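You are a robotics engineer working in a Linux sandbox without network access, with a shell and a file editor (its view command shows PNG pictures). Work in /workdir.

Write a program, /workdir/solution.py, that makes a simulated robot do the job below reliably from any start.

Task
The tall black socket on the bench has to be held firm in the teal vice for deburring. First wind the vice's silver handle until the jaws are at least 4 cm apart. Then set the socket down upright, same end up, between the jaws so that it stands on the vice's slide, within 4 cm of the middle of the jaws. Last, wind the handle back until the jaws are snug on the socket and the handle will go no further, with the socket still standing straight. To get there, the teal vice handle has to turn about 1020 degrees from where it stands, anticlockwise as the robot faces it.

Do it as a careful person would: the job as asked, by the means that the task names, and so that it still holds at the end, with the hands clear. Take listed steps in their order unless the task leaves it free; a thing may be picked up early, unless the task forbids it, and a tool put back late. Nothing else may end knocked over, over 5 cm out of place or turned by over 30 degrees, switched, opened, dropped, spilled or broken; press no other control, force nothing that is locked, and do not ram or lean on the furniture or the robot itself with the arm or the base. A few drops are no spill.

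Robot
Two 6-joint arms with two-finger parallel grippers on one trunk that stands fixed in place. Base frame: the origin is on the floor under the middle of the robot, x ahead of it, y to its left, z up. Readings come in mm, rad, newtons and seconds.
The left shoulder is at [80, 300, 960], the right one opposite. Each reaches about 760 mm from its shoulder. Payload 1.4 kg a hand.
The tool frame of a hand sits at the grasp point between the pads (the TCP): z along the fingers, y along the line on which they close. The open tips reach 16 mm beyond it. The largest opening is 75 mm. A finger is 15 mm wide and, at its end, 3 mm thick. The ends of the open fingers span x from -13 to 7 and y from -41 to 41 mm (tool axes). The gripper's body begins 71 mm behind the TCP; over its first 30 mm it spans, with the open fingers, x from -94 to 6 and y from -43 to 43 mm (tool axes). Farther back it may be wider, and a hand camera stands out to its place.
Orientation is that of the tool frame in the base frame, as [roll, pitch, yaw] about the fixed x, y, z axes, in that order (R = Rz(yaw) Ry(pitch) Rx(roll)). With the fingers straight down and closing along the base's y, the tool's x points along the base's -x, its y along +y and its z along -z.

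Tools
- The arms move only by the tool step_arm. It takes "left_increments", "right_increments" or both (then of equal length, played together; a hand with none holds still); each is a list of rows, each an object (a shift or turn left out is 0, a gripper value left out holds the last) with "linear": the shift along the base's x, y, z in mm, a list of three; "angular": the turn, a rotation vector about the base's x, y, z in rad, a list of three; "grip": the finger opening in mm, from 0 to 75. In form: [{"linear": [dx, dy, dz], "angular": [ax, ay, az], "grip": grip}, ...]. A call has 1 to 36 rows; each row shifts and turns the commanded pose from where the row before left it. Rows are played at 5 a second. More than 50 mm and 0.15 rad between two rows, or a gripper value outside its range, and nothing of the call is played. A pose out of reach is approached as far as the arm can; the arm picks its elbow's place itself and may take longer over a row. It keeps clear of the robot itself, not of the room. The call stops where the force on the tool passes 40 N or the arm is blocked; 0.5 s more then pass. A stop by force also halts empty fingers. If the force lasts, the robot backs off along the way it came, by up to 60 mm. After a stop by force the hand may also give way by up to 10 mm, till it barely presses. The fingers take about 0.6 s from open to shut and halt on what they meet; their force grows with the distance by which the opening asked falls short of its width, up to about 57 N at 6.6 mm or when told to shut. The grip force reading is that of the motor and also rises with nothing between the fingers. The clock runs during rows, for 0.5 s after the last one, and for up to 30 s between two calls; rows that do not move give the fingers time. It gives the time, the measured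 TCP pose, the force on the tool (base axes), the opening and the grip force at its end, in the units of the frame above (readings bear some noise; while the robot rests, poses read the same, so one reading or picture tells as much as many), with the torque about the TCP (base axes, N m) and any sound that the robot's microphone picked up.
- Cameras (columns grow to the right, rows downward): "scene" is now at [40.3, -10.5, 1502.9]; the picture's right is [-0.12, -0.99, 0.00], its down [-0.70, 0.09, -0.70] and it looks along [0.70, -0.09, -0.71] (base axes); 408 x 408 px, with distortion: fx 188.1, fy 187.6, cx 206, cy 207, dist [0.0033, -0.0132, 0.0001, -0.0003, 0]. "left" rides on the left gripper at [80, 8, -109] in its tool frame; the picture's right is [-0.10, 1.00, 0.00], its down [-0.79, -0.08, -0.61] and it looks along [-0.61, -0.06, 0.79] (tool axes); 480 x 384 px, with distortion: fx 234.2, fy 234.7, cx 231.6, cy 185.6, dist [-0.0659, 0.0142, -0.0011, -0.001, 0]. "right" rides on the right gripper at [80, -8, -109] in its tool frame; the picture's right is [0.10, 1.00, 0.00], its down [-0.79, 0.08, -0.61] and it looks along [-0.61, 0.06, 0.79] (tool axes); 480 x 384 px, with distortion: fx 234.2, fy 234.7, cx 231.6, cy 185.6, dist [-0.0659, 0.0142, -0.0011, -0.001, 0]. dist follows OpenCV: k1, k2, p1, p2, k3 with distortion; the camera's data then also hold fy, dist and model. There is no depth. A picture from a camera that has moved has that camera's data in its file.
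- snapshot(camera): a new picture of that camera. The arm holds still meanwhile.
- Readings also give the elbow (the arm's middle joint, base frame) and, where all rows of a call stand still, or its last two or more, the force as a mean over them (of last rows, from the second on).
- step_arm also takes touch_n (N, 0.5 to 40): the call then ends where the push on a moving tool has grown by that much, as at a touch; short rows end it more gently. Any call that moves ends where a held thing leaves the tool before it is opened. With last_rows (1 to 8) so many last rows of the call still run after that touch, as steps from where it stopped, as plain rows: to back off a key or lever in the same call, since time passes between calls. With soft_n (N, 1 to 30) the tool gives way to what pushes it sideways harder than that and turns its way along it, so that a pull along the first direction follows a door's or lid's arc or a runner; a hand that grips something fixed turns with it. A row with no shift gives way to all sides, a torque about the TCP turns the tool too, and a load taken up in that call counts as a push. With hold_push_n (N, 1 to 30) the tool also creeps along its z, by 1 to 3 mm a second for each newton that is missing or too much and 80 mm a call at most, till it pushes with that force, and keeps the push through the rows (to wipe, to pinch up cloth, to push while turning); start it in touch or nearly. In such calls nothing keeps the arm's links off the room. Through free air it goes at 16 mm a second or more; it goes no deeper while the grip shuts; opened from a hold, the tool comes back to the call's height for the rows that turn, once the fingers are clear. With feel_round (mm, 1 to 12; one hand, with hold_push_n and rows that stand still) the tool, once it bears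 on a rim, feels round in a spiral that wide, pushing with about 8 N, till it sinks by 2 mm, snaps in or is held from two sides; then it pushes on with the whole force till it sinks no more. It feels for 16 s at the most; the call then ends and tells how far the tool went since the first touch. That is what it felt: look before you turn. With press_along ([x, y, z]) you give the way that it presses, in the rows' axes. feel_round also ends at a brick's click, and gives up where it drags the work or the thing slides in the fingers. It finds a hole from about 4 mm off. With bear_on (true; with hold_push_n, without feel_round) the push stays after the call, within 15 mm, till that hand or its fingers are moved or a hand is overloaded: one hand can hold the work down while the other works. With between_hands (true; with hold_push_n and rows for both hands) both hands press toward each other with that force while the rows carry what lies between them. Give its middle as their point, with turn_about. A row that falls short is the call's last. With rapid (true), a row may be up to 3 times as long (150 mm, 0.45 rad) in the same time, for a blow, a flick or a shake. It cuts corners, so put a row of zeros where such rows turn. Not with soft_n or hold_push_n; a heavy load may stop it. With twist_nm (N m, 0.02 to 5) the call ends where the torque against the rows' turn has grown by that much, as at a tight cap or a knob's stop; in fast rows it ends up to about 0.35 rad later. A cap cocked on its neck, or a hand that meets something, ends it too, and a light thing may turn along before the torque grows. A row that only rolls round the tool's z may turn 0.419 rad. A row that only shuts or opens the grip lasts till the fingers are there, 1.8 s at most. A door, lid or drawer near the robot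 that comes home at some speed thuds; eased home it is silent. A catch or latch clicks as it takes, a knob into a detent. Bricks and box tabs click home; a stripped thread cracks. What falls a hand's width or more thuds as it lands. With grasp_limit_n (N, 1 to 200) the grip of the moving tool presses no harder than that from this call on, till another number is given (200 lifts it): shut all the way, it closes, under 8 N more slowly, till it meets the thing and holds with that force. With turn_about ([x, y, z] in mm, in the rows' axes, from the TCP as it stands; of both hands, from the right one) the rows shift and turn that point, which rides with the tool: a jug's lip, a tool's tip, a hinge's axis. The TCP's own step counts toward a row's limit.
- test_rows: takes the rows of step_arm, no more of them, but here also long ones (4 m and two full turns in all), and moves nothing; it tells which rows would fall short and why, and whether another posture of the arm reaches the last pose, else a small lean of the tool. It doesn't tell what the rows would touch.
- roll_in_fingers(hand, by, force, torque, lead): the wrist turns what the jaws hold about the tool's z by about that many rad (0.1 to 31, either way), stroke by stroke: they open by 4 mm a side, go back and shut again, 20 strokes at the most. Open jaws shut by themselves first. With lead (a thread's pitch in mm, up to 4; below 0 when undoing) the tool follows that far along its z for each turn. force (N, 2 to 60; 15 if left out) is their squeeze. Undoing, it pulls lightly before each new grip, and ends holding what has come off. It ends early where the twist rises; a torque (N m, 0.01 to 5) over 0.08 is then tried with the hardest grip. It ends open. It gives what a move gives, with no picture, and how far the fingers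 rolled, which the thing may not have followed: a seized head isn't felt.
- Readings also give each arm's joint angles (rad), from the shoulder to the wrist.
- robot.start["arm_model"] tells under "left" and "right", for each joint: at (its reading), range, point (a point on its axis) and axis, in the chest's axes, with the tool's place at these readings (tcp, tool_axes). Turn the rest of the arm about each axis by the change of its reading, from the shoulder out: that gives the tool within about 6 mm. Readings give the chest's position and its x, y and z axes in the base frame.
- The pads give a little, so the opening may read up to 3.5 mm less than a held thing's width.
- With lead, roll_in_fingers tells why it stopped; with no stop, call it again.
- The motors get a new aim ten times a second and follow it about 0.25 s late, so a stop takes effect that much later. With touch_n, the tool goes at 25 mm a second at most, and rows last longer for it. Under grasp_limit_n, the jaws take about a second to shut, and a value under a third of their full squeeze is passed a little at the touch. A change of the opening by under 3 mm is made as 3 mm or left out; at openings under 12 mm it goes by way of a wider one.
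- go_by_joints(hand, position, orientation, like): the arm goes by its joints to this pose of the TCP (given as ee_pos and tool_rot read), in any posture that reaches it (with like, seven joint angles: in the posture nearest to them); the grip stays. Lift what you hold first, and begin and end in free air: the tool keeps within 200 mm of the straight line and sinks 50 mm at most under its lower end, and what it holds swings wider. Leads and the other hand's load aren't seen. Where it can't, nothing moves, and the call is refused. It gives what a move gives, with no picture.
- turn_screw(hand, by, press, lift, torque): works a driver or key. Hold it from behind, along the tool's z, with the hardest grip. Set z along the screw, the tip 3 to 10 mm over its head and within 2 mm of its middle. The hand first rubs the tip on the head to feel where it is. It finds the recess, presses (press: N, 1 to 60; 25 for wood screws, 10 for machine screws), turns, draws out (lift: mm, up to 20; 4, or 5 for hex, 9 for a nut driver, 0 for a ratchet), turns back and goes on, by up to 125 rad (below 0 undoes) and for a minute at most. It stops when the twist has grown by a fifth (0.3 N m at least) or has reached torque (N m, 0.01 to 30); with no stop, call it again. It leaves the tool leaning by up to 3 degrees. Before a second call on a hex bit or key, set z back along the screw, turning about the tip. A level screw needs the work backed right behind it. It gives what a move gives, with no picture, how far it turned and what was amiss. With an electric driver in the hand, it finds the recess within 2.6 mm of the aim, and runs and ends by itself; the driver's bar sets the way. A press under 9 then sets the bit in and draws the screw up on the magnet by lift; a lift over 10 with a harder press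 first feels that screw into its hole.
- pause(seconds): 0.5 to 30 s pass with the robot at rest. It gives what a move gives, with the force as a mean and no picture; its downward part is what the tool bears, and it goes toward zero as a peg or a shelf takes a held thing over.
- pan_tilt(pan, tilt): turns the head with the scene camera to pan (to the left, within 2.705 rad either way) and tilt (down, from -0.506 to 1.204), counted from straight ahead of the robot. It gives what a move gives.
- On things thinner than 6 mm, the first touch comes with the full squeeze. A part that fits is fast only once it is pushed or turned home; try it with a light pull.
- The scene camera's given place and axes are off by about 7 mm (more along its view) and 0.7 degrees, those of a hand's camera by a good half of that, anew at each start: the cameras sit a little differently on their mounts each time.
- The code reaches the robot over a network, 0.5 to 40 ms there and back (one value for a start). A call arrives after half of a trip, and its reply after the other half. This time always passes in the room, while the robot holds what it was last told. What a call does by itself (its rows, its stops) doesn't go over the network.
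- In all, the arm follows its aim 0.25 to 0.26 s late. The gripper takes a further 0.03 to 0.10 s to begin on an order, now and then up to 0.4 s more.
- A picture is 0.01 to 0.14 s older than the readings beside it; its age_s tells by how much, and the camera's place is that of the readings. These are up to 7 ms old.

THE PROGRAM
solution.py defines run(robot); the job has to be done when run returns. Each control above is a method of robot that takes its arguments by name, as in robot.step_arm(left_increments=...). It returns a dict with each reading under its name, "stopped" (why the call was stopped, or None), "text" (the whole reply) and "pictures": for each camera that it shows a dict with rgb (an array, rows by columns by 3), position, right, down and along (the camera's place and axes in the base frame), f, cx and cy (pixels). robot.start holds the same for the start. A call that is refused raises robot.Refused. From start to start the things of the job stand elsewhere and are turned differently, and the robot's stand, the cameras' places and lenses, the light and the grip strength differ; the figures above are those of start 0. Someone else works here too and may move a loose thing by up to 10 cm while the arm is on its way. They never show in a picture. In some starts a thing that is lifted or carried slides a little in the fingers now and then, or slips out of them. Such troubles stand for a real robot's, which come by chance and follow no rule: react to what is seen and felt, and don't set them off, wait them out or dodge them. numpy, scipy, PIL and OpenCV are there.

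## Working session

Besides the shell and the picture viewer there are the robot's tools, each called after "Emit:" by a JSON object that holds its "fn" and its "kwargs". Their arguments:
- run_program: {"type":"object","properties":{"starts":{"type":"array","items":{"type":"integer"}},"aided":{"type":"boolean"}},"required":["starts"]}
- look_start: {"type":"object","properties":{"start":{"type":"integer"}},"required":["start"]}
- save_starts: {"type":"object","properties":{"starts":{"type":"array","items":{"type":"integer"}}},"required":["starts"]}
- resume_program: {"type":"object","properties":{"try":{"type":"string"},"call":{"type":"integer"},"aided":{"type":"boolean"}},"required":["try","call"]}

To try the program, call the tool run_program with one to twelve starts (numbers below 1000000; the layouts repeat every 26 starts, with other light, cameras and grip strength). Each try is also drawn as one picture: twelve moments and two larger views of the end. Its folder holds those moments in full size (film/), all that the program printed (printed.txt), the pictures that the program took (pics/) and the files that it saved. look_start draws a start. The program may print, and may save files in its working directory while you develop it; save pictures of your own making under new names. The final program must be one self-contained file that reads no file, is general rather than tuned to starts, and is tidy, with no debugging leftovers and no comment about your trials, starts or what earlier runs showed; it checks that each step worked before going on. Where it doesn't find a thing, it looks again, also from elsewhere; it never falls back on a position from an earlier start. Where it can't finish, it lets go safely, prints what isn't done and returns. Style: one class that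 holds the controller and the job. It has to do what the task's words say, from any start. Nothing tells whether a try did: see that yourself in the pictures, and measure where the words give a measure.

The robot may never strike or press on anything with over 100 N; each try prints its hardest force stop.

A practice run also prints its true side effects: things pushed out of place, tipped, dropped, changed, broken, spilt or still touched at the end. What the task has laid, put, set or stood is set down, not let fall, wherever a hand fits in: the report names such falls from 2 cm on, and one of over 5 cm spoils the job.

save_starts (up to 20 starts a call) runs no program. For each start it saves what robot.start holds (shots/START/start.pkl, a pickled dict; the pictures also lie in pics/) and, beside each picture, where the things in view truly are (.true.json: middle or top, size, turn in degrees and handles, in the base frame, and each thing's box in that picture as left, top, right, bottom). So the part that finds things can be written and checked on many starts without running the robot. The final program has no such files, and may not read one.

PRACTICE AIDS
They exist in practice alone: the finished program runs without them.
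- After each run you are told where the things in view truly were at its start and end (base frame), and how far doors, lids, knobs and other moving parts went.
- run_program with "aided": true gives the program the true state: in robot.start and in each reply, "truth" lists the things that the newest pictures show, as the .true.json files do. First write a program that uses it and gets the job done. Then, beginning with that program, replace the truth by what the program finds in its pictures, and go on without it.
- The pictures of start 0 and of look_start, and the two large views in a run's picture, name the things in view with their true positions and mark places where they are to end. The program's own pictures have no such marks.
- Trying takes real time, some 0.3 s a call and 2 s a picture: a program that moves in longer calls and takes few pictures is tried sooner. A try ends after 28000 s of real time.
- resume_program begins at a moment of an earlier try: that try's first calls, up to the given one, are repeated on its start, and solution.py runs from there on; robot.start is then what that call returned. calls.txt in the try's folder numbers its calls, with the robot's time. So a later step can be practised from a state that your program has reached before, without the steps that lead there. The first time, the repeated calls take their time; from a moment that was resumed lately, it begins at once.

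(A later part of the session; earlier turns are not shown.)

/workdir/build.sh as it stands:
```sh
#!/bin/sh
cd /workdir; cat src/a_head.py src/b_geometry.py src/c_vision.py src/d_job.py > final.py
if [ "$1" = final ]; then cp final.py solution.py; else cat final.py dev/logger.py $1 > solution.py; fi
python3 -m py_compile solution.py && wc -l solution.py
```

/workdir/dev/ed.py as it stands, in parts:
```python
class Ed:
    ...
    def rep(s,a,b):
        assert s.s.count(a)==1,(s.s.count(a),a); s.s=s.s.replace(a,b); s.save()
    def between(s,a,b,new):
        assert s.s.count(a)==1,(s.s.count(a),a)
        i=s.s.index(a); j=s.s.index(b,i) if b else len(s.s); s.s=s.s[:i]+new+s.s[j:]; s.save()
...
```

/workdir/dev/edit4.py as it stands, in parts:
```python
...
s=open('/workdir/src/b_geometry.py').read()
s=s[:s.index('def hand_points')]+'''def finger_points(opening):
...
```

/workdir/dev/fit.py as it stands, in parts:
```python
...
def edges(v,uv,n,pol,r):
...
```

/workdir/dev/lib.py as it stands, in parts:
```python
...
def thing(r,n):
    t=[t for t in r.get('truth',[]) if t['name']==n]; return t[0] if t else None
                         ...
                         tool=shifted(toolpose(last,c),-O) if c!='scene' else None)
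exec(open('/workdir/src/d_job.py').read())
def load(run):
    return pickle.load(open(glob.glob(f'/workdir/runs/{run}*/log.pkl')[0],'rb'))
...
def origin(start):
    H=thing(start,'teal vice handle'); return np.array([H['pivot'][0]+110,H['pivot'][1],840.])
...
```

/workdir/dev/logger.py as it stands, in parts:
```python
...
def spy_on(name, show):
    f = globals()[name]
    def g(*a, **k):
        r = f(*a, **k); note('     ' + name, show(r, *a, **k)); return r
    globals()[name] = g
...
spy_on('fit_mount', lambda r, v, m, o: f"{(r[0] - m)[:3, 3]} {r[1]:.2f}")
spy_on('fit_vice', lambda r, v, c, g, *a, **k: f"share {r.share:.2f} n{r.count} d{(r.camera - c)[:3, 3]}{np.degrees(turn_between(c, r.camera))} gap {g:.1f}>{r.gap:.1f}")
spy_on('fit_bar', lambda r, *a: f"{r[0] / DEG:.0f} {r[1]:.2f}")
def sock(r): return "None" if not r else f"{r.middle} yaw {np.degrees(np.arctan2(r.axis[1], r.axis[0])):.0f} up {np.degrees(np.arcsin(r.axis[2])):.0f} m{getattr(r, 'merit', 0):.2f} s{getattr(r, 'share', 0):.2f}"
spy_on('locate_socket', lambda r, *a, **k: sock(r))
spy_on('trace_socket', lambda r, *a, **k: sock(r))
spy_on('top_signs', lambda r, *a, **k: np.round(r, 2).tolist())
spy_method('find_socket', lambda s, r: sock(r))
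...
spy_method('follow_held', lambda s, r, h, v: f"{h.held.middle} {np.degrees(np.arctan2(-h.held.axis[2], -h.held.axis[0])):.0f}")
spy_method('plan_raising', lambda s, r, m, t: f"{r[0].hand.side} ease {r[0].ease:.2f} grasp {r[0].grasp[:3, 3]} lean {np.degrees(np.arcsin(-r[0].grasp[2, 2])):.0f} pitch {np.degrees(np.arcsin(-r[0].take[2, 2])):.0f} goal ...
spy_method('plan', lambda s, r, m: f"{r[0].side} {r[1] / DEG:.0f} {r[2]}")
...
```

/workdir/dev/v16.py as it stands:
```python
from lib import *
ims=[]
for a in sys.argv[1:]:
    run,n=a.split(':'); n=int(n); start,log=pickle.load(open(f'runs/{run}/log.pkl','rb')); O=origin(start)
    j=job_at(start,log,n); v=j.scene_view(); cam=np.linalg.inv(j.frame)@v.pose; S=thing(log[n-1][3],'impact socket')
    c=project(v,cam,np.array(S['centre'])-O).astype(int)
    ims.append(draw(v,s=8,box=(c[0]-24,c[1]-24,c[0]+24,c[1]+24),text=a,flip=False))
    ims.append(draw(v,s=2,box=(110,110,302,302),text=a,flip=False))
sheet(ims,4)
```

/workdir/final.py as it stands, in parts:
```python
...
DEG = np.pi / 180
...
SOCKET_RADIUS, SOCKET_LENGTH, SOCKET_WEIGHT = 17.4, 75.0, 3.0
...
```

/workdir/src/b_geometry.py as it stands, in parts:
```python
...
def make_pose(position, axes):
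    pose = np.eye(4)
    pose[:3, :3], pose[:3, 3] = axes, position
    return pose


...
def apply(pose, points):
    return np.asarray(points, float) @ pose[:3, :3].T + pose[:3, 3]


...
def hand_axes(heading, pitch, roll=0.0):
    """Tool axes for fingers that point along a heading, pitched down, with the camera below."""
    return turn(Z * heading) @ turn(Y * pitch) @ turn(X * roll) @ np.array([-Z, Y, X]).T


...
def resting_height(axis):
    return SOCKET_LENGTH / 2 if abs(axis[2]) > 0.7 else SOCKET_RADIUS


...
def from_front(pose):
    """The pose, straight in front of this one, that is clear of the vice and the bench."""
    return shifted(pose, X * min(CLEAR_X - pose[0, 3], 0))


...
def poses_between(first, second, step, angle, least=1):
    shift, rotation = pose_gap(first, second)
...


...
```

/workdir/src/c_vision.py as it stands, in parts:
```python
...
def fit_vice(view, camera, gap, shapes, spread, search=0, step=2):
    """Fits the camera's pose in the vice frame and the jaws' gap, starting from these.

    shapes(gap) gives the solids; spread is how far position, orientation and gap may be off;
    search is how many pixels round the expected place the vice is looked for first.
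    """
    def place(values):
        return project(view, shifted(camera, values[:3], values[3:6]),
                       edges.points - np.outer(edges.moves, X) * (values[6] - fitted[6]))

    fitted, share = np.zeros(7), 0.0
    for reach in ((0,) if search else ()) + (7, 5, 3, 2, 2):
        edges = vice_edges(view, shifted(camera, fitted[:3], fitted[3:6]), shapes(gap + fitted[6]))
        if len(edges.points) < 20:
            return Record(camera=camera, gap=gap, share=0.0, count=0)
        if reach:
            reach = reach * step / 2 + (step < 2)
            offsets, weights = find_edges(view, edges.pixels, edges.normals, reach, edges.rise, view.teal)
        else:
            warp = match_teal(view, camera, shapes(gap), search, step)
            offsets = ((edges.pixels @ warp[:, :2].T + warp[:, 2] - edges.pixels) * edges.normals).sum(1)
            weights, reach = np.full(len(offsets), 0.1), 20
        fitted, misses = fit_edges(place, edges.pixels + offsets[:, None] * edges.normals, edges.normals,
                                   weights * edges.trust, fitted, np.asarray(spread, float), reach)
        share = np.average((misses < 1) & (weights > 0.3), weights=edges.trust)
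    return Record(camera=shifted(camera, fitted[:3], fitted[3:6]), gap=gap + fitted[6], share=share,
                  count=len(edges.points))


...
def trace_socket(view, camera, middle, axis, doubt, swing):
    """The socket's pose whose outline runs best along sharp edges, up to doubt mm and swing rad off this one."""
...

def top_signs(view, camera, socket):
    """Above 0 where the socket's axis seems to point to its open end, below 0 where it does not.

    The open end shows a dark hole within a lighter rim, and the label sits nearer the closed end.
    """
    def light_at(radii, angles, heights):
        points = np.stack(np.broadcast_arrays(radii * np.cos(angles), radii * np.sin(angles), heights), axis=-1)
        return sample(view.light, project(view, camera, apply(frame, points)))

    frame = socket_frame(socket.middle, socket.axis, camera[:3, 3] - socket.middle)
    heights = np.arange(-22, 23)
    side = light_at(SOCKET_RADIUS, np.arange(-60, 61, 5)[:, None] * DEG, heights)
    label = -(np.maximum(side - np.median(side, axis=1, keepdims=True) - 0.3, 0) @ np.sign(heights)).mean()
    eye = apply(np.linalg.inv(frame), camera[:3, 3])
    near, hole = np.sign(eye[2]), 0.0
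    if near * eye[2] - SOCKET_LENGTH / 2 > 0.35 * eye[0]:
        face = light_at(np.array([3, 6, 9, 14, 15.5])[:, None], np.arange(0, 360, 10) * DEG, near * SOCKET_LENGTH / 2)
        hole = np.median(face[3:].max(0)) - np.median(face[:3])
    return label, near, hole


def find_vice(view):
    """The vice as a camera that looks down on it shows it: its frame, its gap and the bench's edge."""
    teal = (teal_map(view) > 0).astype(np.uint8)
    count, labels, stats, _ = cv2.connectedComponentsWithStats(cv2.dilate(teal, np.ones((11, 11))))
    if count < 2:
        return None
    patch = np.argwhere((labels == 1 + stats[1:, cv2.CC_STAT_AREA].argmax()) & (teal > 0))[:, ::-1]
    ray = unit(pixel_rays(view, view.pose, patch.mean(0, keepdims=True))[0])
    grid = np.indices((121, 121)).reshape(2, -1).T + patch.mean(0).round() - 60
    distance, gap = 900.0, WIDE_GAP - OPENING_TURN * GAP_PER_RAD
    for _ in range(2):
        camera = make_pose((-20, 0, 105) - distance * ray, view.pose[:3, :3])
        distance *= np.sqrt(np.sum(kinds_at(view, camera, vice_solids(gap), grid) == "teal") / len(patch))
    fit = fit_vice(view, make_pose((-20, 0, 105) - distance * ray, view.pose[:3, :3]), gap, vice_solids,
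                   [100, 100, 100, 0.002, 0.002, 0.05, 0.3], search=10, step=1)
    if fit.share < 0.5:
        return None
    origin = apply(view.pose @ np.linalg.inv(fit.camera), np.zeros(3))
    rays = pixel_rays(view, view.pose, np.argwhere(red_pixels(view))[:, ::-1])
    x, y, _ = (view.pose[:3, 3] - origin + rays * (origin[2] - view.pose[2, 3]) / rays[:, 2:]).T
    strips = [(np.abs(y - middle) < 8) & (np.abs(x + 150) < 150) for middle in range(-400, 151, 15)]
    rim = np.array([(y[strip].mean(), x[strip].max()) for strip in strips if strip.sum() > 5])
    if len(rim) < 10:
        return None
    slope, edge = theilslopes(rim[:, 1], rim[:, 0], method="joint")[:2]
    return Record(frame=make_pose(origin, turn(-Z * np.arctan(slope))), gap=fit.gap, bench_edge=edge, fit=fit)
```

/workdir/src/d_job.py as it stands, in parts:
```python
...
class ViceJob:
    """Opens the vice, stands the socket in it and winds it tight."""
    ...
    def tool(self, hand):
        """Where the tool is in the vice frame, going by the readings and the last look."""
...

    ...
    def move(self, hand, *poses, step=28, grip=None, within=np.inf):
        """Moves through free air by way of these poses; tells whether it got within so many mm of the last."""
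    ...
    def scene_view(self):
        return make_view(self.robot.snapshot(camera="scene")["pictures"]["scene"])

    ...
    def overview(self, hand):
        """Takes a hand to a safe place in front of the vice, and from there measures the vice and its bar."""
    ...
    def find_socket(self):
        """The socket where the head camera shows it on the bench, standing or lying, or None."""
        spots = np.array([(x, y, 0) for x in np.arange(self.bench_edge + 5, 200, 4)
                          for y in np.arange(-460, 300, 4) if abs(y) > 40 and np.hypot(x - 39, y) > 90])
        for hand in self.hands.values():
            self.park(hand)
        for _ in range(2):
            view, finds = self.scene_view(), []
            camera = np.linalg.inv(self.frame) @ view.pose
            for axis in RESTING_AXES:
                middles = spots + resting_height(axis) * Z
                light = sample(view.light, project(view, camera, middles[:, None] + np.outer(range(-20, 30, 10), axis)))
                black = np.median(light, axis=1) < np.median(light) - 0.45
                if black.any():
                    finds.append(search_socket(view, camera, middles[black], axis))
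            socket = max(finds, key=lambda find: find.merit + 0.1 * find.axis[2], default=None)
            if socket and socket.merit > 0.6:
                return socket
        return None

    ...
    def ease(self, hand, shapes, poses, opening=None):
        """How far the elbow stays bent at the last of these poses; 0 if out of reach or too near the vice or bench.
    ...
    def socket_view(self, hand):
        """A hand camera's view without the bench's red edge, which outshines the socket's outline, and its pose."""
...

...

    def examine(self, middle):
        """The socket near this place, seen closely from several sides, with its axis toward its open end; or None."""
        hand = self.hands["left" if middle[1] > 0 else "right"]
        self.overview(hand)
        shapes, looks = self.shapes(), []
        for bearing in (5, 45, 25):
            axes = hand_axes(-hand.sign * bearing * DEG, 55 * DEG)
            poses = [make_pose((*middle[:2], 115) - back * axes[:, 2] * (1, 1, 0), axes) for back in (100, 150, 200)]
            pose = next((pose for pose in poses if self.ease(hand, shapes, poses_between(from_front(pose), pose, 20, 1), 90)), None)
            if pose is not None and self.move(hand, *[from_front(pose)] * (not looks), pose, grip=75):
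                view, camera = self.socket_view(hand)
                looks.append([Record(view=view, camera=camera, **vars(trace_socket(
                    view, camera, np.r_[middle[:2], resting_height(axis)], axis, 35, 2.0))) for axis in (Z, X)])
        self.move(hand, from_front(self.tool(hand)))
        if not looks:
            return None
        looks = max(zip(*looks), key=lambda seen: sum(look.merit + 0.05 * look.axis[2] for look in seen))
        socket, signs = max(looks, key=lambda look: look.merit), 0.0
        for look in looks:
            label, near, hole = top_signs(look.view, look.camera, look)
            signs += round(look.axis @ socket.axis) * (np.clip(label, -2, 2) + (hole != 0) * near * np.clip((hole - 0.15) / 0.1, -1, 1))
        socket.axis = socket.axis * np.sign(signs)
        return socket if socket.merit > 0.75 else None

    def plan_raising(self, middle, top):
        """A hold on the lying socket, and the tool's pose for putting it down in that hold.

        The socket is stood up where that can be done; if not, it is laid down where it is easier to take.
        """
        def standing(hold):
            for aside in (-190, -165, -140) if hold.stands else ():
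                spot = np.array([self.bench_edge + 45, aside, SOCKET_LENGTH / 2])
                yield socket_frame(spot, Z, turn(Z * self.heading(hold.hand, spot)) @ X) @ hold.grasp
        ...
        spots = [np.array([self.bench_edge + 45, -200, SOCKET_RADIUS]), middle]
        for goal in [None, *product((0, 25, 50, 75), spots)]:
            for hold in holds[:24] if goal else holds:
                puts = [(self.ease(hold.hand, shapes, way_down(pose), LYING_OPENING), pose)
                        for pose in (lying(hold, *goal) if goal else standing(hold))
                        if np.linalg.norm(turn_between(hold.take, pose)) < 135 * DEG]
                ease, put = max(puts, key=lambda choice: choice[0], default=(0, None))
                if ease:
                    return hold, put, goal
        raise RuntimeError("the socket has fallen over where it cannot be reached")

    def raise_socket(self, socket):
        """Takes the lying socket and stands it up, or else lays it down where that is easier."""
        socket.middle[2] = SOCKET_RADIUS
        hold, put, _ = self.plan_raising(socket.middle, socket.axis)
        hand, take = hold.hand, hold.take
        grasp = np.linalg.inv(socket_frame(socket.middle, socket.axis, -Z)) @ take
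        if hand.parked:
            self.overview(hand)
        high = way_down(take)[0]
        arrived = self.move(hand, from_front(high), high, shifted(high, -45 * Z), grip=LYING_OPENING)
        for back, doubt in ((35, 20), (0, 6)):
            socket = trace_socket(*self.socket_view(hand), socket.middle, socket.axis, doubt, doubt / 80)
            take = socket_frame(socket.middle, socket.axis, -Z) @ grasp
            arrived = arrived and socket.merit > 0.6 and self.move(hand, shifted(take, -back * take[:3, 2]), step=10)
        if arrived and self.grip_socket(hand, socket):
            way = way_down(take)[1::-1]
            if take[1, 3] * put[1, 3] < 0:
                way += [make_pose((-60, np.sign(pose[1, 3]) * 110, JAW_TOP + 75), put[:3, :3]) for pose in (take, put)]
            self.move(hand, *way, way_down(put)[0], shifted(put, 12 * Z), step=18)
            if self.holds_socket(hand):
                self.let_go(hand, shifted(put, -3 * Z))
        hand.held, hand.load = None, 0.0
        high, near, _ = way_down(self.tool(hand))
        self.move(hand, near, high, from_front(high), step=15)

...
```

View /workdir/m1.png

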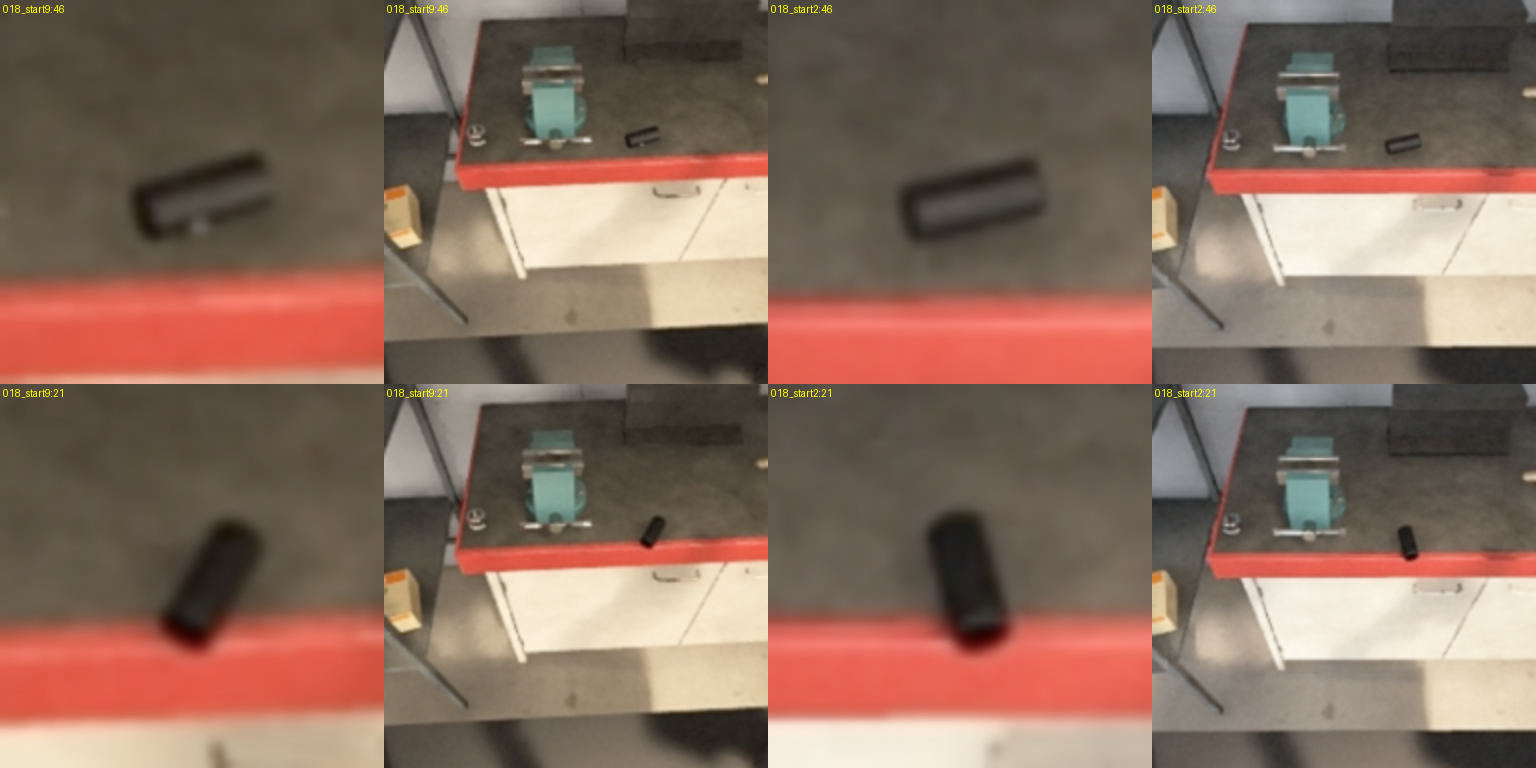

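```bash
cd /workdir && cat > dev/v17.py <<'E'
from lib import *
import os
if not os.path.exists('dev/scenes.pkl') or 'new' in sys.argv:
    out=[]
    for f in sorted(glob.glob('runs/01[3-9]*/log.pkl')+glob.glob('runs/0[2-9]*/log.pkl')):
        start,log=pickle.load(open(f,'rb'))
        if 'truth' not in start: continue
        O=origin(start)
        for n,(name,tag,k,r,st) in enumerate(log,1):
            if name=='snapshot' and k['camera']=='scene' and st:
                S=thing(r,'impact socket'); s=pickle.loads(st)
                out.append((f.split('/')[1],n,r,s['frame'],s['bench_edge'],S and (np.array(S['centre'])-O,S['tilt'])))
    pickle.dump(out,open('dev/scenes.pkl','wb'))
out=pickle.load(open('dev/scenes.pkl','rb')); ms=[]
for run,n,r,frame,edge,S in out:
    j=ViceJob.__new__(ViceJob); j.hands={}; j.frame=frame; j.bench_edge=edge; j.robot=Record(snapshot=lambda camera:r)
    t=time.time(); s=j.find_socket(); t=time.time()-t
    err=s and S and np.linalg.norm(s.middle-S[0])
    if not S or S[1]>10 or not s or err>15 or s.axis[2]<.7: print(run,n,S,'->',s and (s.middle,s.axis,round(s.merit,2)),err and round(err),f'{t:.1f}s')
    else: ms.append(s.merit)
print(len(ms),np.sort(ms)[:6],t)
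E
python3 dev/v17.py
```

```text
013_start38 103 (array([-94., 158.,  17.]), 91) -> (array([-91.39, 160.  ,  17.4 ]), array([-0.97,  0.26,  0.  ]), np.float64(0.87)) 3 0.1s
013_start38 104 (array([-94., 158.,  17.]), 91) -> (array([-91.39, 160.  ,  17.4 ]), array([-0.97,  0.26,  0.  ]), np.float64(0.88)) 3 0.1s
014_start40 101 (array([ -40., -162.,   17.]), 90) -> None None 0.2s
014_start40 102 (array([ -40., -162.,   17.]), 90) -> None None 0.2s
014_start46 101 (array([ -17., -141.,   17.]), 90) -> None None 0.2s
014_start46 102 (array([ -17., -141.,   17.]), 90) -> None None 0.2s
016_start16 27 (array([ -40., -141.,   17.]), 90) -> None None 0.2s
016_start3 26 (array([ -58., -109.,   17.]), 90) -> (array([ -58.18, -108.  ,   17.4 ]), array([-0.87,  0.5 ,  0.  ]), np.float64(0.9)) 1 0.1s
016_start9 28 (array([ -25., -118.,   17.]), 90) -> None None 0.2s
017_start11 23 (array([  -7., -218.,   17.]), 90) -> (array([ -10.88, -216.  ,   17.4 ]), array([-0.71,  0.71,  0.  ]), np.float64(0.9)) 4 0.1s
017_start11 42 (array([  -5., -217.,   17.]), 90) -> (array([  -6.88, -212.  ,   17.4 ]), array([-0.71,  0.71,  0.  ]), np.float64(0.82)) 5 0.1s
017_start11 59 (array([  -5., -217.,   17.]), 90) -> (array([  -2.88, -216.  ,   17.4 ]), array([-0.71,  0.71,  0.  ]), np.float64(0.83)) 2 0.1s
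017_start11 78 (array([  -5., -217.,   17.]), 90) -> (array([  -6.88, -216.  ,   17.4 ]), array([-0.71,  0.71,  0.  ]), np.float64(0.82)) 2 0.1s
017_start11 97 (array([  -6., -217.,   17.]), 90) -> (array([  -2.88, -220.  ,   17.4 ]), array([-0.87,  0.5 ,  0.  ]), np.float64(0.82)) 4 0.1s
017_start3 23 (array([ 118., -233., -803.]), 180) -> None None 0.2s
018_start10 21 (array([ -75., -159.,   17.]), 90) -> (array([ -77.87, -156.  ,   17.4 ]), array([-0.71,  0.71,  0.  ]), np.float64(0.88)) 4 0.1s
018_start2 21 (array([ -95., -208.,   17.]), 91) -> (array([ -90.41, -208.  ,   17.4 ]), array([1., 0., 0.]), np.float64(0.91)) 5 0.1s
018_start2 46 (array([ -51., -202.,   17.]), 90) -> (array([ 21.59, 264.  ,  17.4 ]), array([0.26, 0.97, 0.  ]), np.float64(0.62)) 472 0.1s
018_start9 21 (array([ -96., -213.,   17.]), 91) -> (array([ -91.47, -216.  ,   17.4 ]), array([-0.87,  0.5 ,  0.  ]), np.float64(0.98)) 5 0.1s
018_start9 46 (array([ -62., -195.,   17.]), 90) -> (array([ 16.53, 264.  ,  17.4 ]), array([0., 1., 0.]), np.float64(0.65)) 466 0.1s
43 [0.84 0.84 0.85 0.85 0.85 0.85] 0.09765386581420898
```

```bash
cd /workdir && python3 dev/v16.py 014_start40:101 014_start46:101 016_start16:27 016_start9:28 ; cat dev/ed.py 2>/dev/null | head -20; ls dev
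```

```text
class Ed:
    def __init__(s,p): s.p='/workdir/'+p; s.s=open(s.p).read()
    def rep(s,a,b):
        assert s.s.count(a)==1,(s.s.count(a),a); s.s=s.s.replace(a,b); s.save()
    def between(s,a,b,new):
        assert s.s.count(a)==1,(s.s.count(a),a)
        i=s.s.index(a); j=s.s.index(b,i) if b else len(s.s); s.s=s.s[:i]+new+s.s[j:]; s.save()
    def save(s): open(s.p,'w').write(s.s)
base.py
e1.py
e2.py
e3.py
e4.py
e5.py
ed.py
edit1.py
edit2.py
edit3.py
edit4.py
edit5.py
edit6.py
edit7.py
edit8.py
finger.pkl
fit.py
g.pkl
g2.pkl
geo.py
j1.py
k1.py
k2.py
k3.py
kin.py
lib.py
logger.py
model2.py
n2.sh
notes.sh
p1.py
p2.py
p3.py
poses.pkl
r1.py
scenes.pkl
show.py
t1.py
t10.py
t11.py
t12.py
t13.py
t14.py
t15.py
t16.py
t17.py
t18.py
t19.py
t2.py
t3.py
t4.py
t5.py
t6.py
t7.py
t8.py
t9.py
util.py
v1.py
v10.py
v11.py
v12.py
v13.py
v14.py
v15.py
v16.py
v17.py
v2.py
v3.py
v4.py
v5.py
v6.py
v7.py
v8.py
v9.py
x1.py
x2.py
x3.py
```

View /workdir/m1.png

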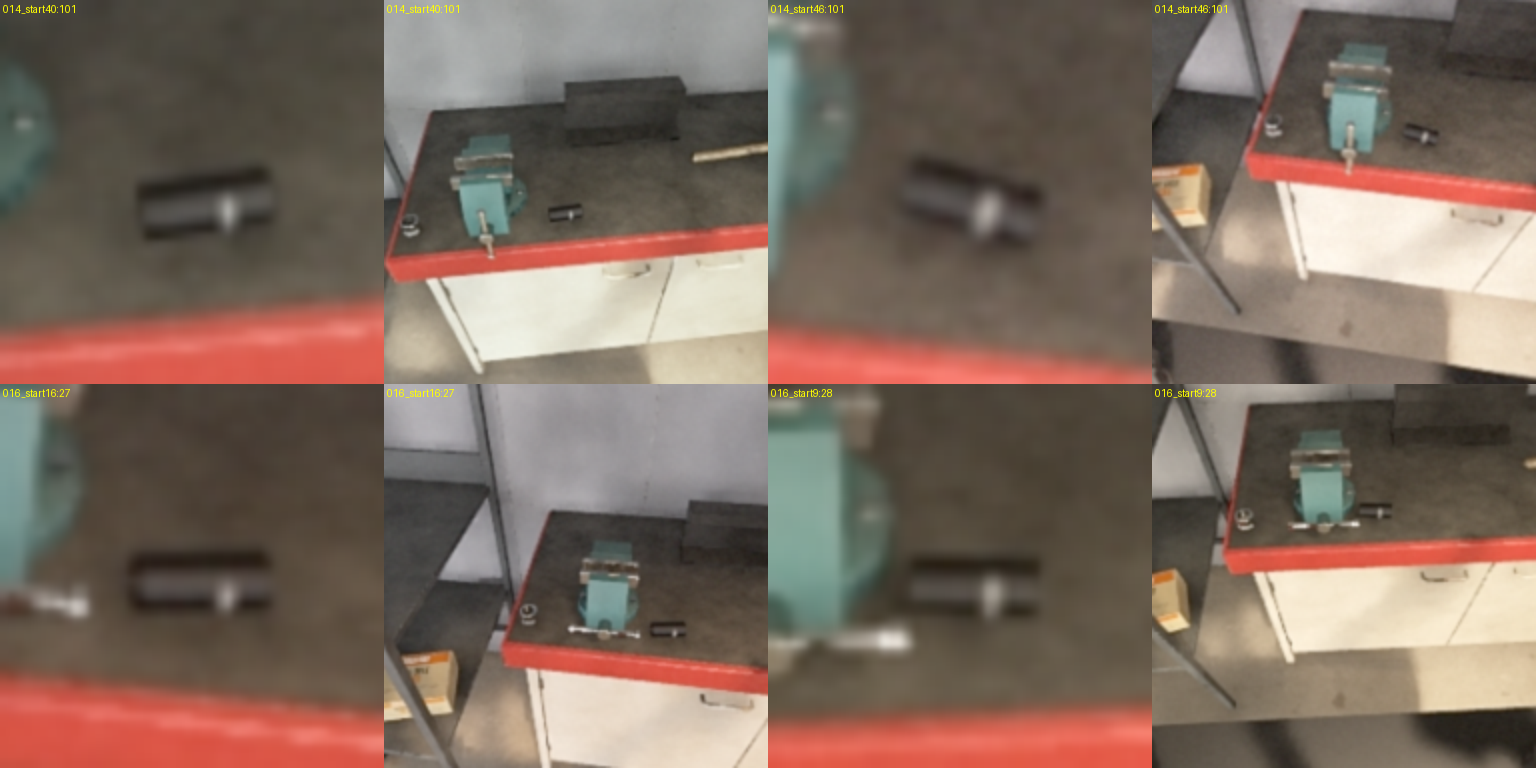

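```bash
cd /workdir/dev && python3 - <<'E'
from ed import Ed
e=Ed('src/d_job.py')
e.rep("np.arange(-460, 300, 4)","np.arange(-460, 200, 4)")
e.rep("""            view, finds = self.scene_view(), []
""","""            view, finds = self.scene_view(), []
            view.light = cv2.morphologyEx(view.light, cv2.MORPH_OPEN, np.ones((KK, KK)))
""")
e.rep("np.median(light) - 0.45","np.median(light) - TT")
E
cd /workdir; for p in "5 0.25" "7 0.25" "7 0.15"; do set -- $p; echo "== $p"; (echo "import builtins; builtins.KK=$1; builtins.TT=$2"; cat dev/v17.py) > dev/tmp.py; python3 dev/tmp.py | sed 's/array//g; s/np.float64//' | grep -v "017_start11"; done
```

```text
== 5 0.25
013_start38 103 (([-94., 158.,  17.]), 91) -> (([-95.39, 156.  ,  17.4 ]), ([-0.97,  0.26,  0.  ]), (0.93)) 2 0.1s
013_start38 104 (([-94., 158.,  17.]), 91) -> (([-95.39, 156.  ,  17.4 ]), ([-0.97,  0.26,  0.  ]), (0.93)) 2 0.1s
014_start40 101 (([ -40., -162.,   17.]), 90) -> (([ -39.36, -168.  ,   17.4 ]), ([0., 1., 0.]), (0.97)) 6 0.1s
014_start40 102 (([ -40., -162.,   17.]), 90) -> (([ -39.36, -168.  ,   17.4 ]), ([0., 1., 0.]), (0.98)) 6 0.1s
014_start46 101 (([ -17., -141.,   17.]), 90) -> (([ -19.58, -140.  ,   17.4 ]), ([0.26, 0.97, 0.  ]), (0.83)) 3 0.1s
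014_start46 102 (([ -17., -141.,   17.]), 90) -> (([ -19.58, -140.  ,   17.4 ]), ([0.26, 0.97, 0.  ]), (0.87)) 3 0.1s
016_start16 27 (([ -40., -141.,   17.]), 90) -> (([ -44.99, -140.  ,   17.4 ]), ([-0.26,  0.97,  0.  ]), (1.0)) 5 0.1s
016_start3 26 (([ -58., -109.,   17.]), 90) -> (([ -58.18, -112.  ,   17.4 ]), ([-0.87,  0.5 ,  0.  ]), (0.93)) 3 0.1s
016_start9 28 (([ -25., -118.,   17.]), 90) -> (([ -27.47, -120.  ,   17.4 ]), ([0., 1., 0.]), (0.87)) 3 0.1s
017_start3 23 (([ 118., -233., -803.]), 180) -> None None 0.2s
018_start10 21 (([ -75., -159.,   17.]), 90) -> (([ -73.87, -164.  ,   17.4 ]), ([-0.5 ,  0.87,  0.  ]), (0.97)) 5 0.1s
018_start2 21 (([ -95., -208.,   17.]), 91) -> (([ -90.41, -208.  ,   17.4 ]), ([1., 0., 0.]), (0.91)) 5 0.1s
018_start2 46 (([ -51., -202.,   17.]), 90) -> (([ -50.41, -200.  ,   17.4 ]), ([-0.26,  0.97,  0.  ]), (1.0)) 2 0.1s
018_start9 21 (([ -96., -213.,   17.]), 91) -> (([ -91.47, -216.  ,   17.4 ]), ([-0.87,  0.5 ,  0.  ]), (0.97)) 5 0.1s
018_start9 46 (([ -62., -195.,   17.]), 90) -> (([ -59.47, -196.  ,   17.4 ]), ([-0.26,  0.97,  0.  ]), (0.98)) 3 0.1s
43 [0.97 0.97 0.98 0.98 0.98 0.98] 0.12307333946228027
== 7 0.25
013_start38 103 (([-94., 158.,  17.]), 91) -> (([-95.39, 156.  ,  17.4 ]), ([-0.97,  0.26,  0.  ]), (0.93)) 2 0.1s
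013_start38 104 (([-94., 158.,  17.]), 91) -> (([-95.39, 156.  ,  17.4 ]), ([-0.97,  0.26,  0.  ]), (0.93)) 2 0.1s
014_start40 101 (([ -40., -162.,   17.]), 90) -> (([ -39.36, -168.  ,   17.4 ]), ([0., 1., 0.]), (0.96)) 6 0.1s
014_start40 102 (([ -40., -162.,   17.]), 90) -> (([ -39.36, -164.  ,   17.4 ]), ([0., 1., 0.]), (0.96)) 2 0.1s
014_start46 101 (([ -17., -141.,   17.]), 90) -> (([ -19.58, -144.  ,   17.4 ]), ([0.26, 0.97, 0.  ]), (0.88)) 4 0.1s
014_start46 102 (([ -17., -141.,   17.]), 90) -> (([ -19.58, -144.  ,   17.4 ]), ([0.26, 0.97, 0.  ]), (0.91)) 4 0.1s
016_start16 27 (([ -40., -141.,   17.]), 90) -> (([ -40.99, -140.  ,   17.4 ]), ([-0.26,  0.97,  0.  ]), (1.0)) 1 0.1s
016_start3 26 (([ -58., -109.,   17.]), 90) -> (([ -58.18, -112.  ,   17.4 ]), ([-0.87,  0.5 ,  0.  ]), (0.93)) 3 0.1s
016_start9 28 (([ -25., -118.,   17.]), 90) -> (([ -27.47, -120.  ,   17.4 ]), ([0., 1., 0.]), (0.88)) 3 0.1s
017_start3 23 (([ 118., -233., -803.]), 180) -> None None 0.2s
018_start10 21 (([ -75., -159.,   17.]), 90) -> (([ -77.87, -160.  ,   17.4 ]), ([-0.71,  0.71,  0.  ]), (0.97)) 3 0.1s
018_start2 21 (([ -95., -208.,   17.]), 91) -> (([ -90.41, -208.  ,   17.4 ]), ([1., 0., 0.]), (0.91)) 5 0.1s
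018_start2 46 (([ -51., -202.,   17.]), 90) -> (([ -50.41, -200.  ,   17.4 ]), ([-0.26,  0.97,  0.  ]), (1.0)) 2 0.1s
018_start9 21 (([ -96., -213.,   17.]), 91) -> (([ -95.47, -216.  ,   17.4 ]), ([-0.87,  0.5 ,  0.  ]), (0.97)) 3 0.1s
018_start9 46 (([ -62., -195.,   17.]), 90) -> (([ -59.47, -196.  ,   17.4 ]), ([-0.26,  0.97,  0.  ]), (0.98)) 3 0.1s
43 [0.97 0.97 0.98 0.98 0.98 0.98] 0.10799360275268555
== 7 0.15
013_start38 103 (([-94., 158.,  17.]), 91) -> (([-95.39, 156.  ,  17.4 ]), ([-0.97,  0.26,  0.  ]), (0.93)) 2 0.2s
013_start38 104 (([-94., 158.,  17.]), 91) -> (([-95.39, 156.  ,  17.4 ]), ([-0.97,  0.26,  0.  ]), (0.93)) 2 0.2s
014_start40 101 (([ -40., -162.,   17.]), 90) -> (([ -39.36, -168.  ,   17.4 ]), ([0., 1., 0.]), (0.96)) 6 0.2s
014_start40 102 (([ -40., -162.,   17.]), 90) -> (([ -39.36, -164.  ,   17.4 ]), ([0., 1., 0.]), (0.96)) 2 0.2s
014_start46 101 (([ -17., -141.,   17.]), 90) -> (([ -19.58, -144.  ,   17.4 ]), ([0.26, 0.97, 0.  ]), (0.88)) 4 0.2s
014_start46 102 (([ -17., -141.,   17.]), 90) -> (([ -19.58, -144.  ,   17.4 ]), ([0.26, 0.97, 0.  ]), (0.91)) 4 0.2s
016_start16 27 (([ -40., -141.,   17.]), 90) -> (([ -40.99, -140.  ,   17.4 ]), ([-0.26,  0.97,  0.  ]), (1.0)) 1 0.2s
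016_start3 26 (([ -58., -109.,   17.]), 90) -> (([ -58.18, -112.  ,   17.4 ]), ([-0.87,  0.5 ,  0.  ]), (0.93)) 3 0.2s
016_start9 28 (([ -25., -118.,   17.]), 90) -> (([ -27.47, -120.  ,   17.4 ]), ([0., 1., 0.]), (0.88)) 3 0.2s
017_start3 23 (([ 118., -233., -803.]), 180) -> None None 0.4s
018_start10 21 (([ -75., -159.,   17.]), 90) -> (([ -77.87, -160.  ,   17.4 ]), ([-0.71,  0.71,  0.  ]), (0.97)) 3 0.2s
018_start2 21 (([ -95., -208.,   17.]), 91) -> (([ -90.41, -208.  ,   17.4 ]), ([1., 0., 0.]), (0.91)) 5 0.3s
018_start2 46 (([ -51., -202.,   17.]), 90) -> (([ -50.41, -200.  ,   17.4 ]), ([-0.26,  0.97,  0.  ]), (1.0)) 2 0.3s
018_start9 21 (([ -96., -213.,   17.]), 91) -> (([ -95.47, -216.  ,   17.4 ]), ([-0.87,  0.5 ,  0.  ]), (0.97)) 3 0.2s
018_start9 46 (([ -62., -195.,   17.]), 90) -> (([ -59.47, -196.  ,   17.4 ]), ([-0.26,  0.97,  0.  ]), (0.98)) 3 0.2s
43 [0.97 0.97 0.98 0.98 0.98 0.98] 0.2070455551147461
```

```bash
cd /workdir/dev && python3 - <<'E'
from ed import Ed
e=Ed('src/d_job.py')
e.rep("np.ones((KK, KK)))","np.ones((7, 7)))  # wipes out thin glints")
e.rep("np.median(light) - TT","np.median(light) - 0.25")
e.between("    def examine(self, middle):","    def plan_raising(",'''    def examine(self, middle):
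        """The socket near this place, seen closely from several sides, with its axis toward its open end; or None."""
        def reachable(pose):
            return self.ease(hand, shapes, poses_between(from_front(pose), pose, 20, 1), 90)

        hand = self.hands["left" if middle[1] > 0 else "right"]
        self.overview(hand)
        shapes, standing, lying = self.shapes(), [], []
        for bearing in (5, 45, 25):
            axes = hand_axes(-hand.sign * bearing * DEG, 55 * DEG)
            poses = [make_pose((*middle[:2], 115) - back * axes[:, 2] * (1, 1, 0), axes) for back in (100, 150, 200)]
            pose = next(filter(reachable, poses), None)
            if pose is not None and self.move(hand, *[from_front(pose)] * (not lying), pose, grip=75):
                view, camera = self.socket_view(hand)
                for looks, axis in ((standing, Z), (lying, X)):
                    look = trace_socket(view, camera, np.r_[middle[:2], resting_height(axis)], axis, 35, 2.0)
                    look.sign = top_sign(view, camera, look)
                    looks.append(look)
        self.move(hand, from_front(self.tool(hand)))
        looks = max(standing, lying, key=lambda seen: sum(look.merit + 0.05 * look.axis[2] for look in seen))
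        socket = max(looks, key=lambda look: look.merit, default=None)
        if not socket or socket.merit < 0.75:
            return None
        if sum(round(look.axis @ socket.axis) * look.sign for look in looks) < 0:
            socket.axis = -socket.axis
        return socket

''')
e=Ed('src/c_vision.py')
e.rep("def top_signs(","def top_sign(")
e.between("    eye = apply(np.linalg.inv(frame), camera[:3, 3])\n    near","def find_vice(",'''    eye = apply(np.linalg.inv(frame), camera[:3, 3])
    near, hole = np.sign(eye[2]), 0.0
    if near * eye[2] - SOCKET_LENGTH / 2 > 0.35 * eye[0]:
        face = light_at(np.array([3, 6, 9, 14, 15.5])[:, None], np.arange(0, 360, 10) * DEG, near * SOCKET_LENGTH / 2)
        hole = np.clip((np.median(face[3:].max(0)) - np.median(face[:3]) - 0.22) / 0.15, -1, 2)
    return np.clip(label, -2, 2) + near * hole


''')
e.rep("""            return Record(camera=camera, gap=gap, share=0.0, count=0)""","""            return Record(camera=camera, gap=gap, share=0.0)""")
e.rep("""gap=gap + fitted[6], share=share,
                  count=len(edges.points))""","""gap=gap + fitted[6], share=share)""")
e.rep(", bench_edge=edge, fit=fit)",", bench_edge=edge)")
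e=Ed('src/d_job.py')
e.rep("return hold, put, goal","return hold, put")
e.rep("hold, put, _ = self.plan_raising","hold, put = self.plan_raising")
e=Ed('dev/logger.py')
e.rep(" n{r.count} "," ")
e.rep("spy_on('top_signs', lambda r, *a, **k: np.round(r, 2).tolist())","spy_on('top_sign', lambda r, *a, **k: f'{r:.2f}')")
e.rep(" goal {r[2]}"," put {r[1][:3, 3]} pitch {np.degrees(np.arcsin(-r[1][2, 2])):.0f}")
e.rep("np.arcsin(r.axis[2])","np.arcsin(np.clip(r.axis[2], -1, 1))")
E
cd /workdir && ./build.sh
```

```text
1342 solution.py
```

Emit:
{"fn": "run_program", "kwargs": {"starts": [38,40,46,32,47,48], "aided": true}}

```text
start 38: the program ran to its end; ended at 480 s after 268 calls; force stops 0; side effects: impact socket x5 tipped; impact socket x5 was dropped, not set down; impact socket was let fall 10 cm into its place; picture: runs/019_start38/film.png
truly, at the start (base frame, mm): teal vice handle middle [583.0, 120.0, 915.0], turned to 1620.0 degrees (shut 0.0, open 2880.0); impact socket middle [660.0, -100.0, 877.0], turned -90.0 degrees; socket middle [650.0, 301.0, 859.0], turned -90.0 degrees; teal vice jaw middle [672.0, 120.0, 930.0], slid to 27.0 (shut 0.0, open 48.0)
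truly, at the end (base frame, mm): teal vice handle middle [582.0, 120.0, 915.0], turned to 1701.8 degrees (shut 0.0, open 2880.0); impact socket middle [708.0, -43.0, 857.0], turned -76.0 degrees; socket middle [491.0, 672.0, 949.0], turned -101.0 degrees
truly, parts that move: teal vice handle turns from 0 (shut) to 2880 (open) degrees: 1620 at the start, 1616.5 to 2789.2 on the way, 1701.8 at the end; teal vice jaw slides from 0 (shut) to 48 (open) mm: 27 at the start, 26.9 to 46.5 on the way, 28.4 at the end
Stopped because the jaws do not come up against the socket. Not done: tighten the vice.

start 40: the program ran to its end; ended at 263 s after 132 calls; force stops 0; side effects: impact socket x5 tipped; picture: runs/019_start40/film.png
truly, at the start (base frame, mm): teal vice handle middle [533.0, 120.0, 915.0], turned to 1620.0 degrees (shut 0.0, open 2880.0); impact socket middle [610.0, -100.0, 877.0], turned -90.0 degrees; socket middle [600.0, 301.0, 859.0], turned -90.0 degrees; teal vice jaw middle [622.0, 120.0, 930.0], slid to 27.0 (shut 0.0, open 48.0)
truly, at the end (base frame, mm): teal vice handle middle [514.0, 120.0, 915.0], turned to 2789.4 degrees (shut 0.0, open 2880.0); impact socket middle [689.0, -34.0, 857.0], turned 22.0 degrees; socket middle [441.0, 672.0, 949.0], turned -101.0 degrees; socket middle [600.0, 301.0, 859.0], turned -90.0 degrees
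truly, parts that move: teal vice handle turns from 0 (shut) to 2880 (open) degrees: 1620 at the start, 1616.3 to 2789.4 on the way, 2789.4 at the end; teal vice jaw slides from 0 (shut) to 48 (open) mm: 27 at the start, 26.9 to 46.5 on the way, 46.5 at the end
Stopped because the socket has fallen over where it cannot be reached. Not done: stand the socket in the vice; tighten the vice.

start 46: the program ran to its end; ended at 372 s after 200 calls; force stops 0; side effects: none; picture: runs/019_start46/film.png
truly, at the start (base frame, mm): teal vice handle middle [533.0, 70.0, 915.0], turned to 1620.0 degrees (shut 0.0, open 2880.0); impact socket middle [610.0, -150.0, 877.0], turned -90.0 degrees; teal vice jaws top [630.0, 70.0, 937.0], turned -90.0 degrees; socket middle [600.0, 251.0, 859.0], turned -90.0 degrees; teal vice jaw middle [622.0, 70.0, 930.0], slid to 27.0 (shut 0.0, open 48.0)
truly, at the end (base frame, mm): teal vice handle middle [528.0, 70.0, 915.0], turned to 1925.9 degrees (shut 0.0, open 2880.0); impact socket middle [625.0, 71.0, 974.0], turned -75.0 degrees; teal vice jaws top [630.0, 70.0, 937.0], turned -90.0 degrees; socket middle [600.0, 251.0, 859.0], turned -90.0 degrees; moving half of the red hose pliers middle [447.0, 766.0, 936.0], turned to 0.0 degrees (shut 0.0, open 30.0); hose pliers middle [463.0, 758.0, 936.0], turned -85.0 degrees
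truly, parts that move: teal vice handle turns from 0 (shut) to 2880 (open) degrees: 1620 at the start, 1617.3 to 2790.6 on the way, 1925.9 at the end; teal vice jaw slides from 0 (shut) to 48 (open) mm: 27 at the start, 27 to 46.5 on the way, 32.1 at the end; moving half of the red hose pliers turns from 0 (shut) to 30 (open) degrees: 0 at the start, 0 to 0 on the way, 0 at the end
The socket stands clamped in the vice.

start 32: the program ran to its end; ended at 383 s after 211 calls; force stops 0; side effects: none; picture: runs/019_start32/film.png
truly, at the start (base frame, mm): teal vice handle middle [583.0, 20.0, 915.0], turned to 1620.0 degrees (shut 0.0, open 2880.0); impact socket middle [660.0, -200.0, 877.0], turned -90.0 degrees; teal vice jaws top [680.0, 20.0, 937.0], turned -90.0 degrees; socket middle [650.0, 201.0, 859.0], turned -90.0 degrees; teal vice jaw middle [672.0, 20.0, 930.0], slid to 27.0 (shut 0.0, open 48.0)
truly, at the end (base frame, mm): teal vice handle middle [578.0, 20.0, 915.0], turned to 1924.9 degrees (shut 0.0, open 2880.0); impact socket middle [675.0, 19.0, 974.0], turned -75.0 degrees; teal vice jaws top [680.0, 20.0, 937.0], turned -90.0 degrees; socket middle [491.0, 572.0, 949.0], turned -101.0 degrees; moving half of the red hose pliers middle [497.0, 716.0, 936.0], turned to 0.0 degrees (shut 0.0, open 30.0); hose pliers middle [513.0, 708.0, 936.0], turned -85.0 degrees
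truly, parts that move: teal vice handle turns from 0 (shut) to 2880 (open) degrees: 1620 at the start, 1618.5 to 2790.4 on the way, 1924.9 at the end; teal vice jaw slides from 0 (shut) to 48 (open) mm: 27 at the start, 27 to 46.5 on the way, 32.1 at the end; moving half of the red hose pliers turns from 0 (shut) to 30 (open) degrees: 0 at the start, 0 to 0 on the way, 0 at the end
The socket stands clamped in the vice.

start 47: the program ran to its end; ended at 429 s after 231 calls; force stops 0; side effects: none; picture: runs/019_start47/film.png
truly, at the start (base frame, mm): teal vice handle middle [633.0, 70.0, 915.0], turned to 1620.0 degrees (shut 0.0, open 2880.0); impact socket middle [710.0, -150.0, 877.0], turned -90.0 degrees; socket middle [700.0, 251.0, 859.0], turned -90.0 degrees; teal vice jaw middle [722.0, 70.0, 930.0], slid to 27.0 (shut 0.0, open 48.0)
truly, at the end (base frame, mm): teal vice handle middle [628.0, 70.0, 915.0], turned to 1926.1 degrees (shut 0.0, open 2880.0); impact socket middle [725.0, 71.0, 974.0], turned -75.0 degrees; socket middle [541.0, 622.0, 949.0], turned -101.0 degrees
truly, parts that move: teal vice handle turns from 0 (shut) to 2880 (open) degrees: 1620 at the start, 1616.6 to 2791.1 on the way, 1926.1 at the end; teal vice jaw slides from 0 (shut) to 48 (open) mm: 27 at the start, 26.9 to 46.5 on the way, 32.1 at the end
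The socket stands clamped in the vice.

start 48: the program ran to its end; ended at 430 s after 235 calls; force stops 0; side effects: none; picture: runs/019_start48/film.png
truly, at the start (base frame, mm): teal vice handle middle [633.0, 70.0, 915.0], turned to 1620.0 degrees (shut 0.0, open 2880.0); impact socket middle [710.0, -150.0, 877.0], turned -90.0 degrees; teal vice jaws top [729.0, 70.0, 937.0], turned -90.0 degrees; socket middle [700.0, 251.0, 859.0], turned -90.0 degrees; teal vice jaw middle [722.0, 70.0, 930.0], slid to 27.0 (shut 0.0, open 48.0)
truly, at the end (base frame, mm): teal vice handle middle [628.0, 70.0, 915.0], turned to 1925.6 degrees (shut 0.0, open 2880.0); impact socket middle [725.0, 74.0, 974.0], turned -75.0 degrees; socket middle [541.0, 622.0, 949.0], turned -101.0 degrees
truly, parts that move: teal vice handle turns from 0 (shut) to 2880 (open) degrees: 1620 at the start, 1618.4 to 2791.6 on the way, 1925.6 at the end; teal vice jaw slides from 0 (shut) to 48 (open) mm: 27 at the start, 27 to 46.5 on the way, 32.1 at the end
The socket stands clamped in the vice.
```

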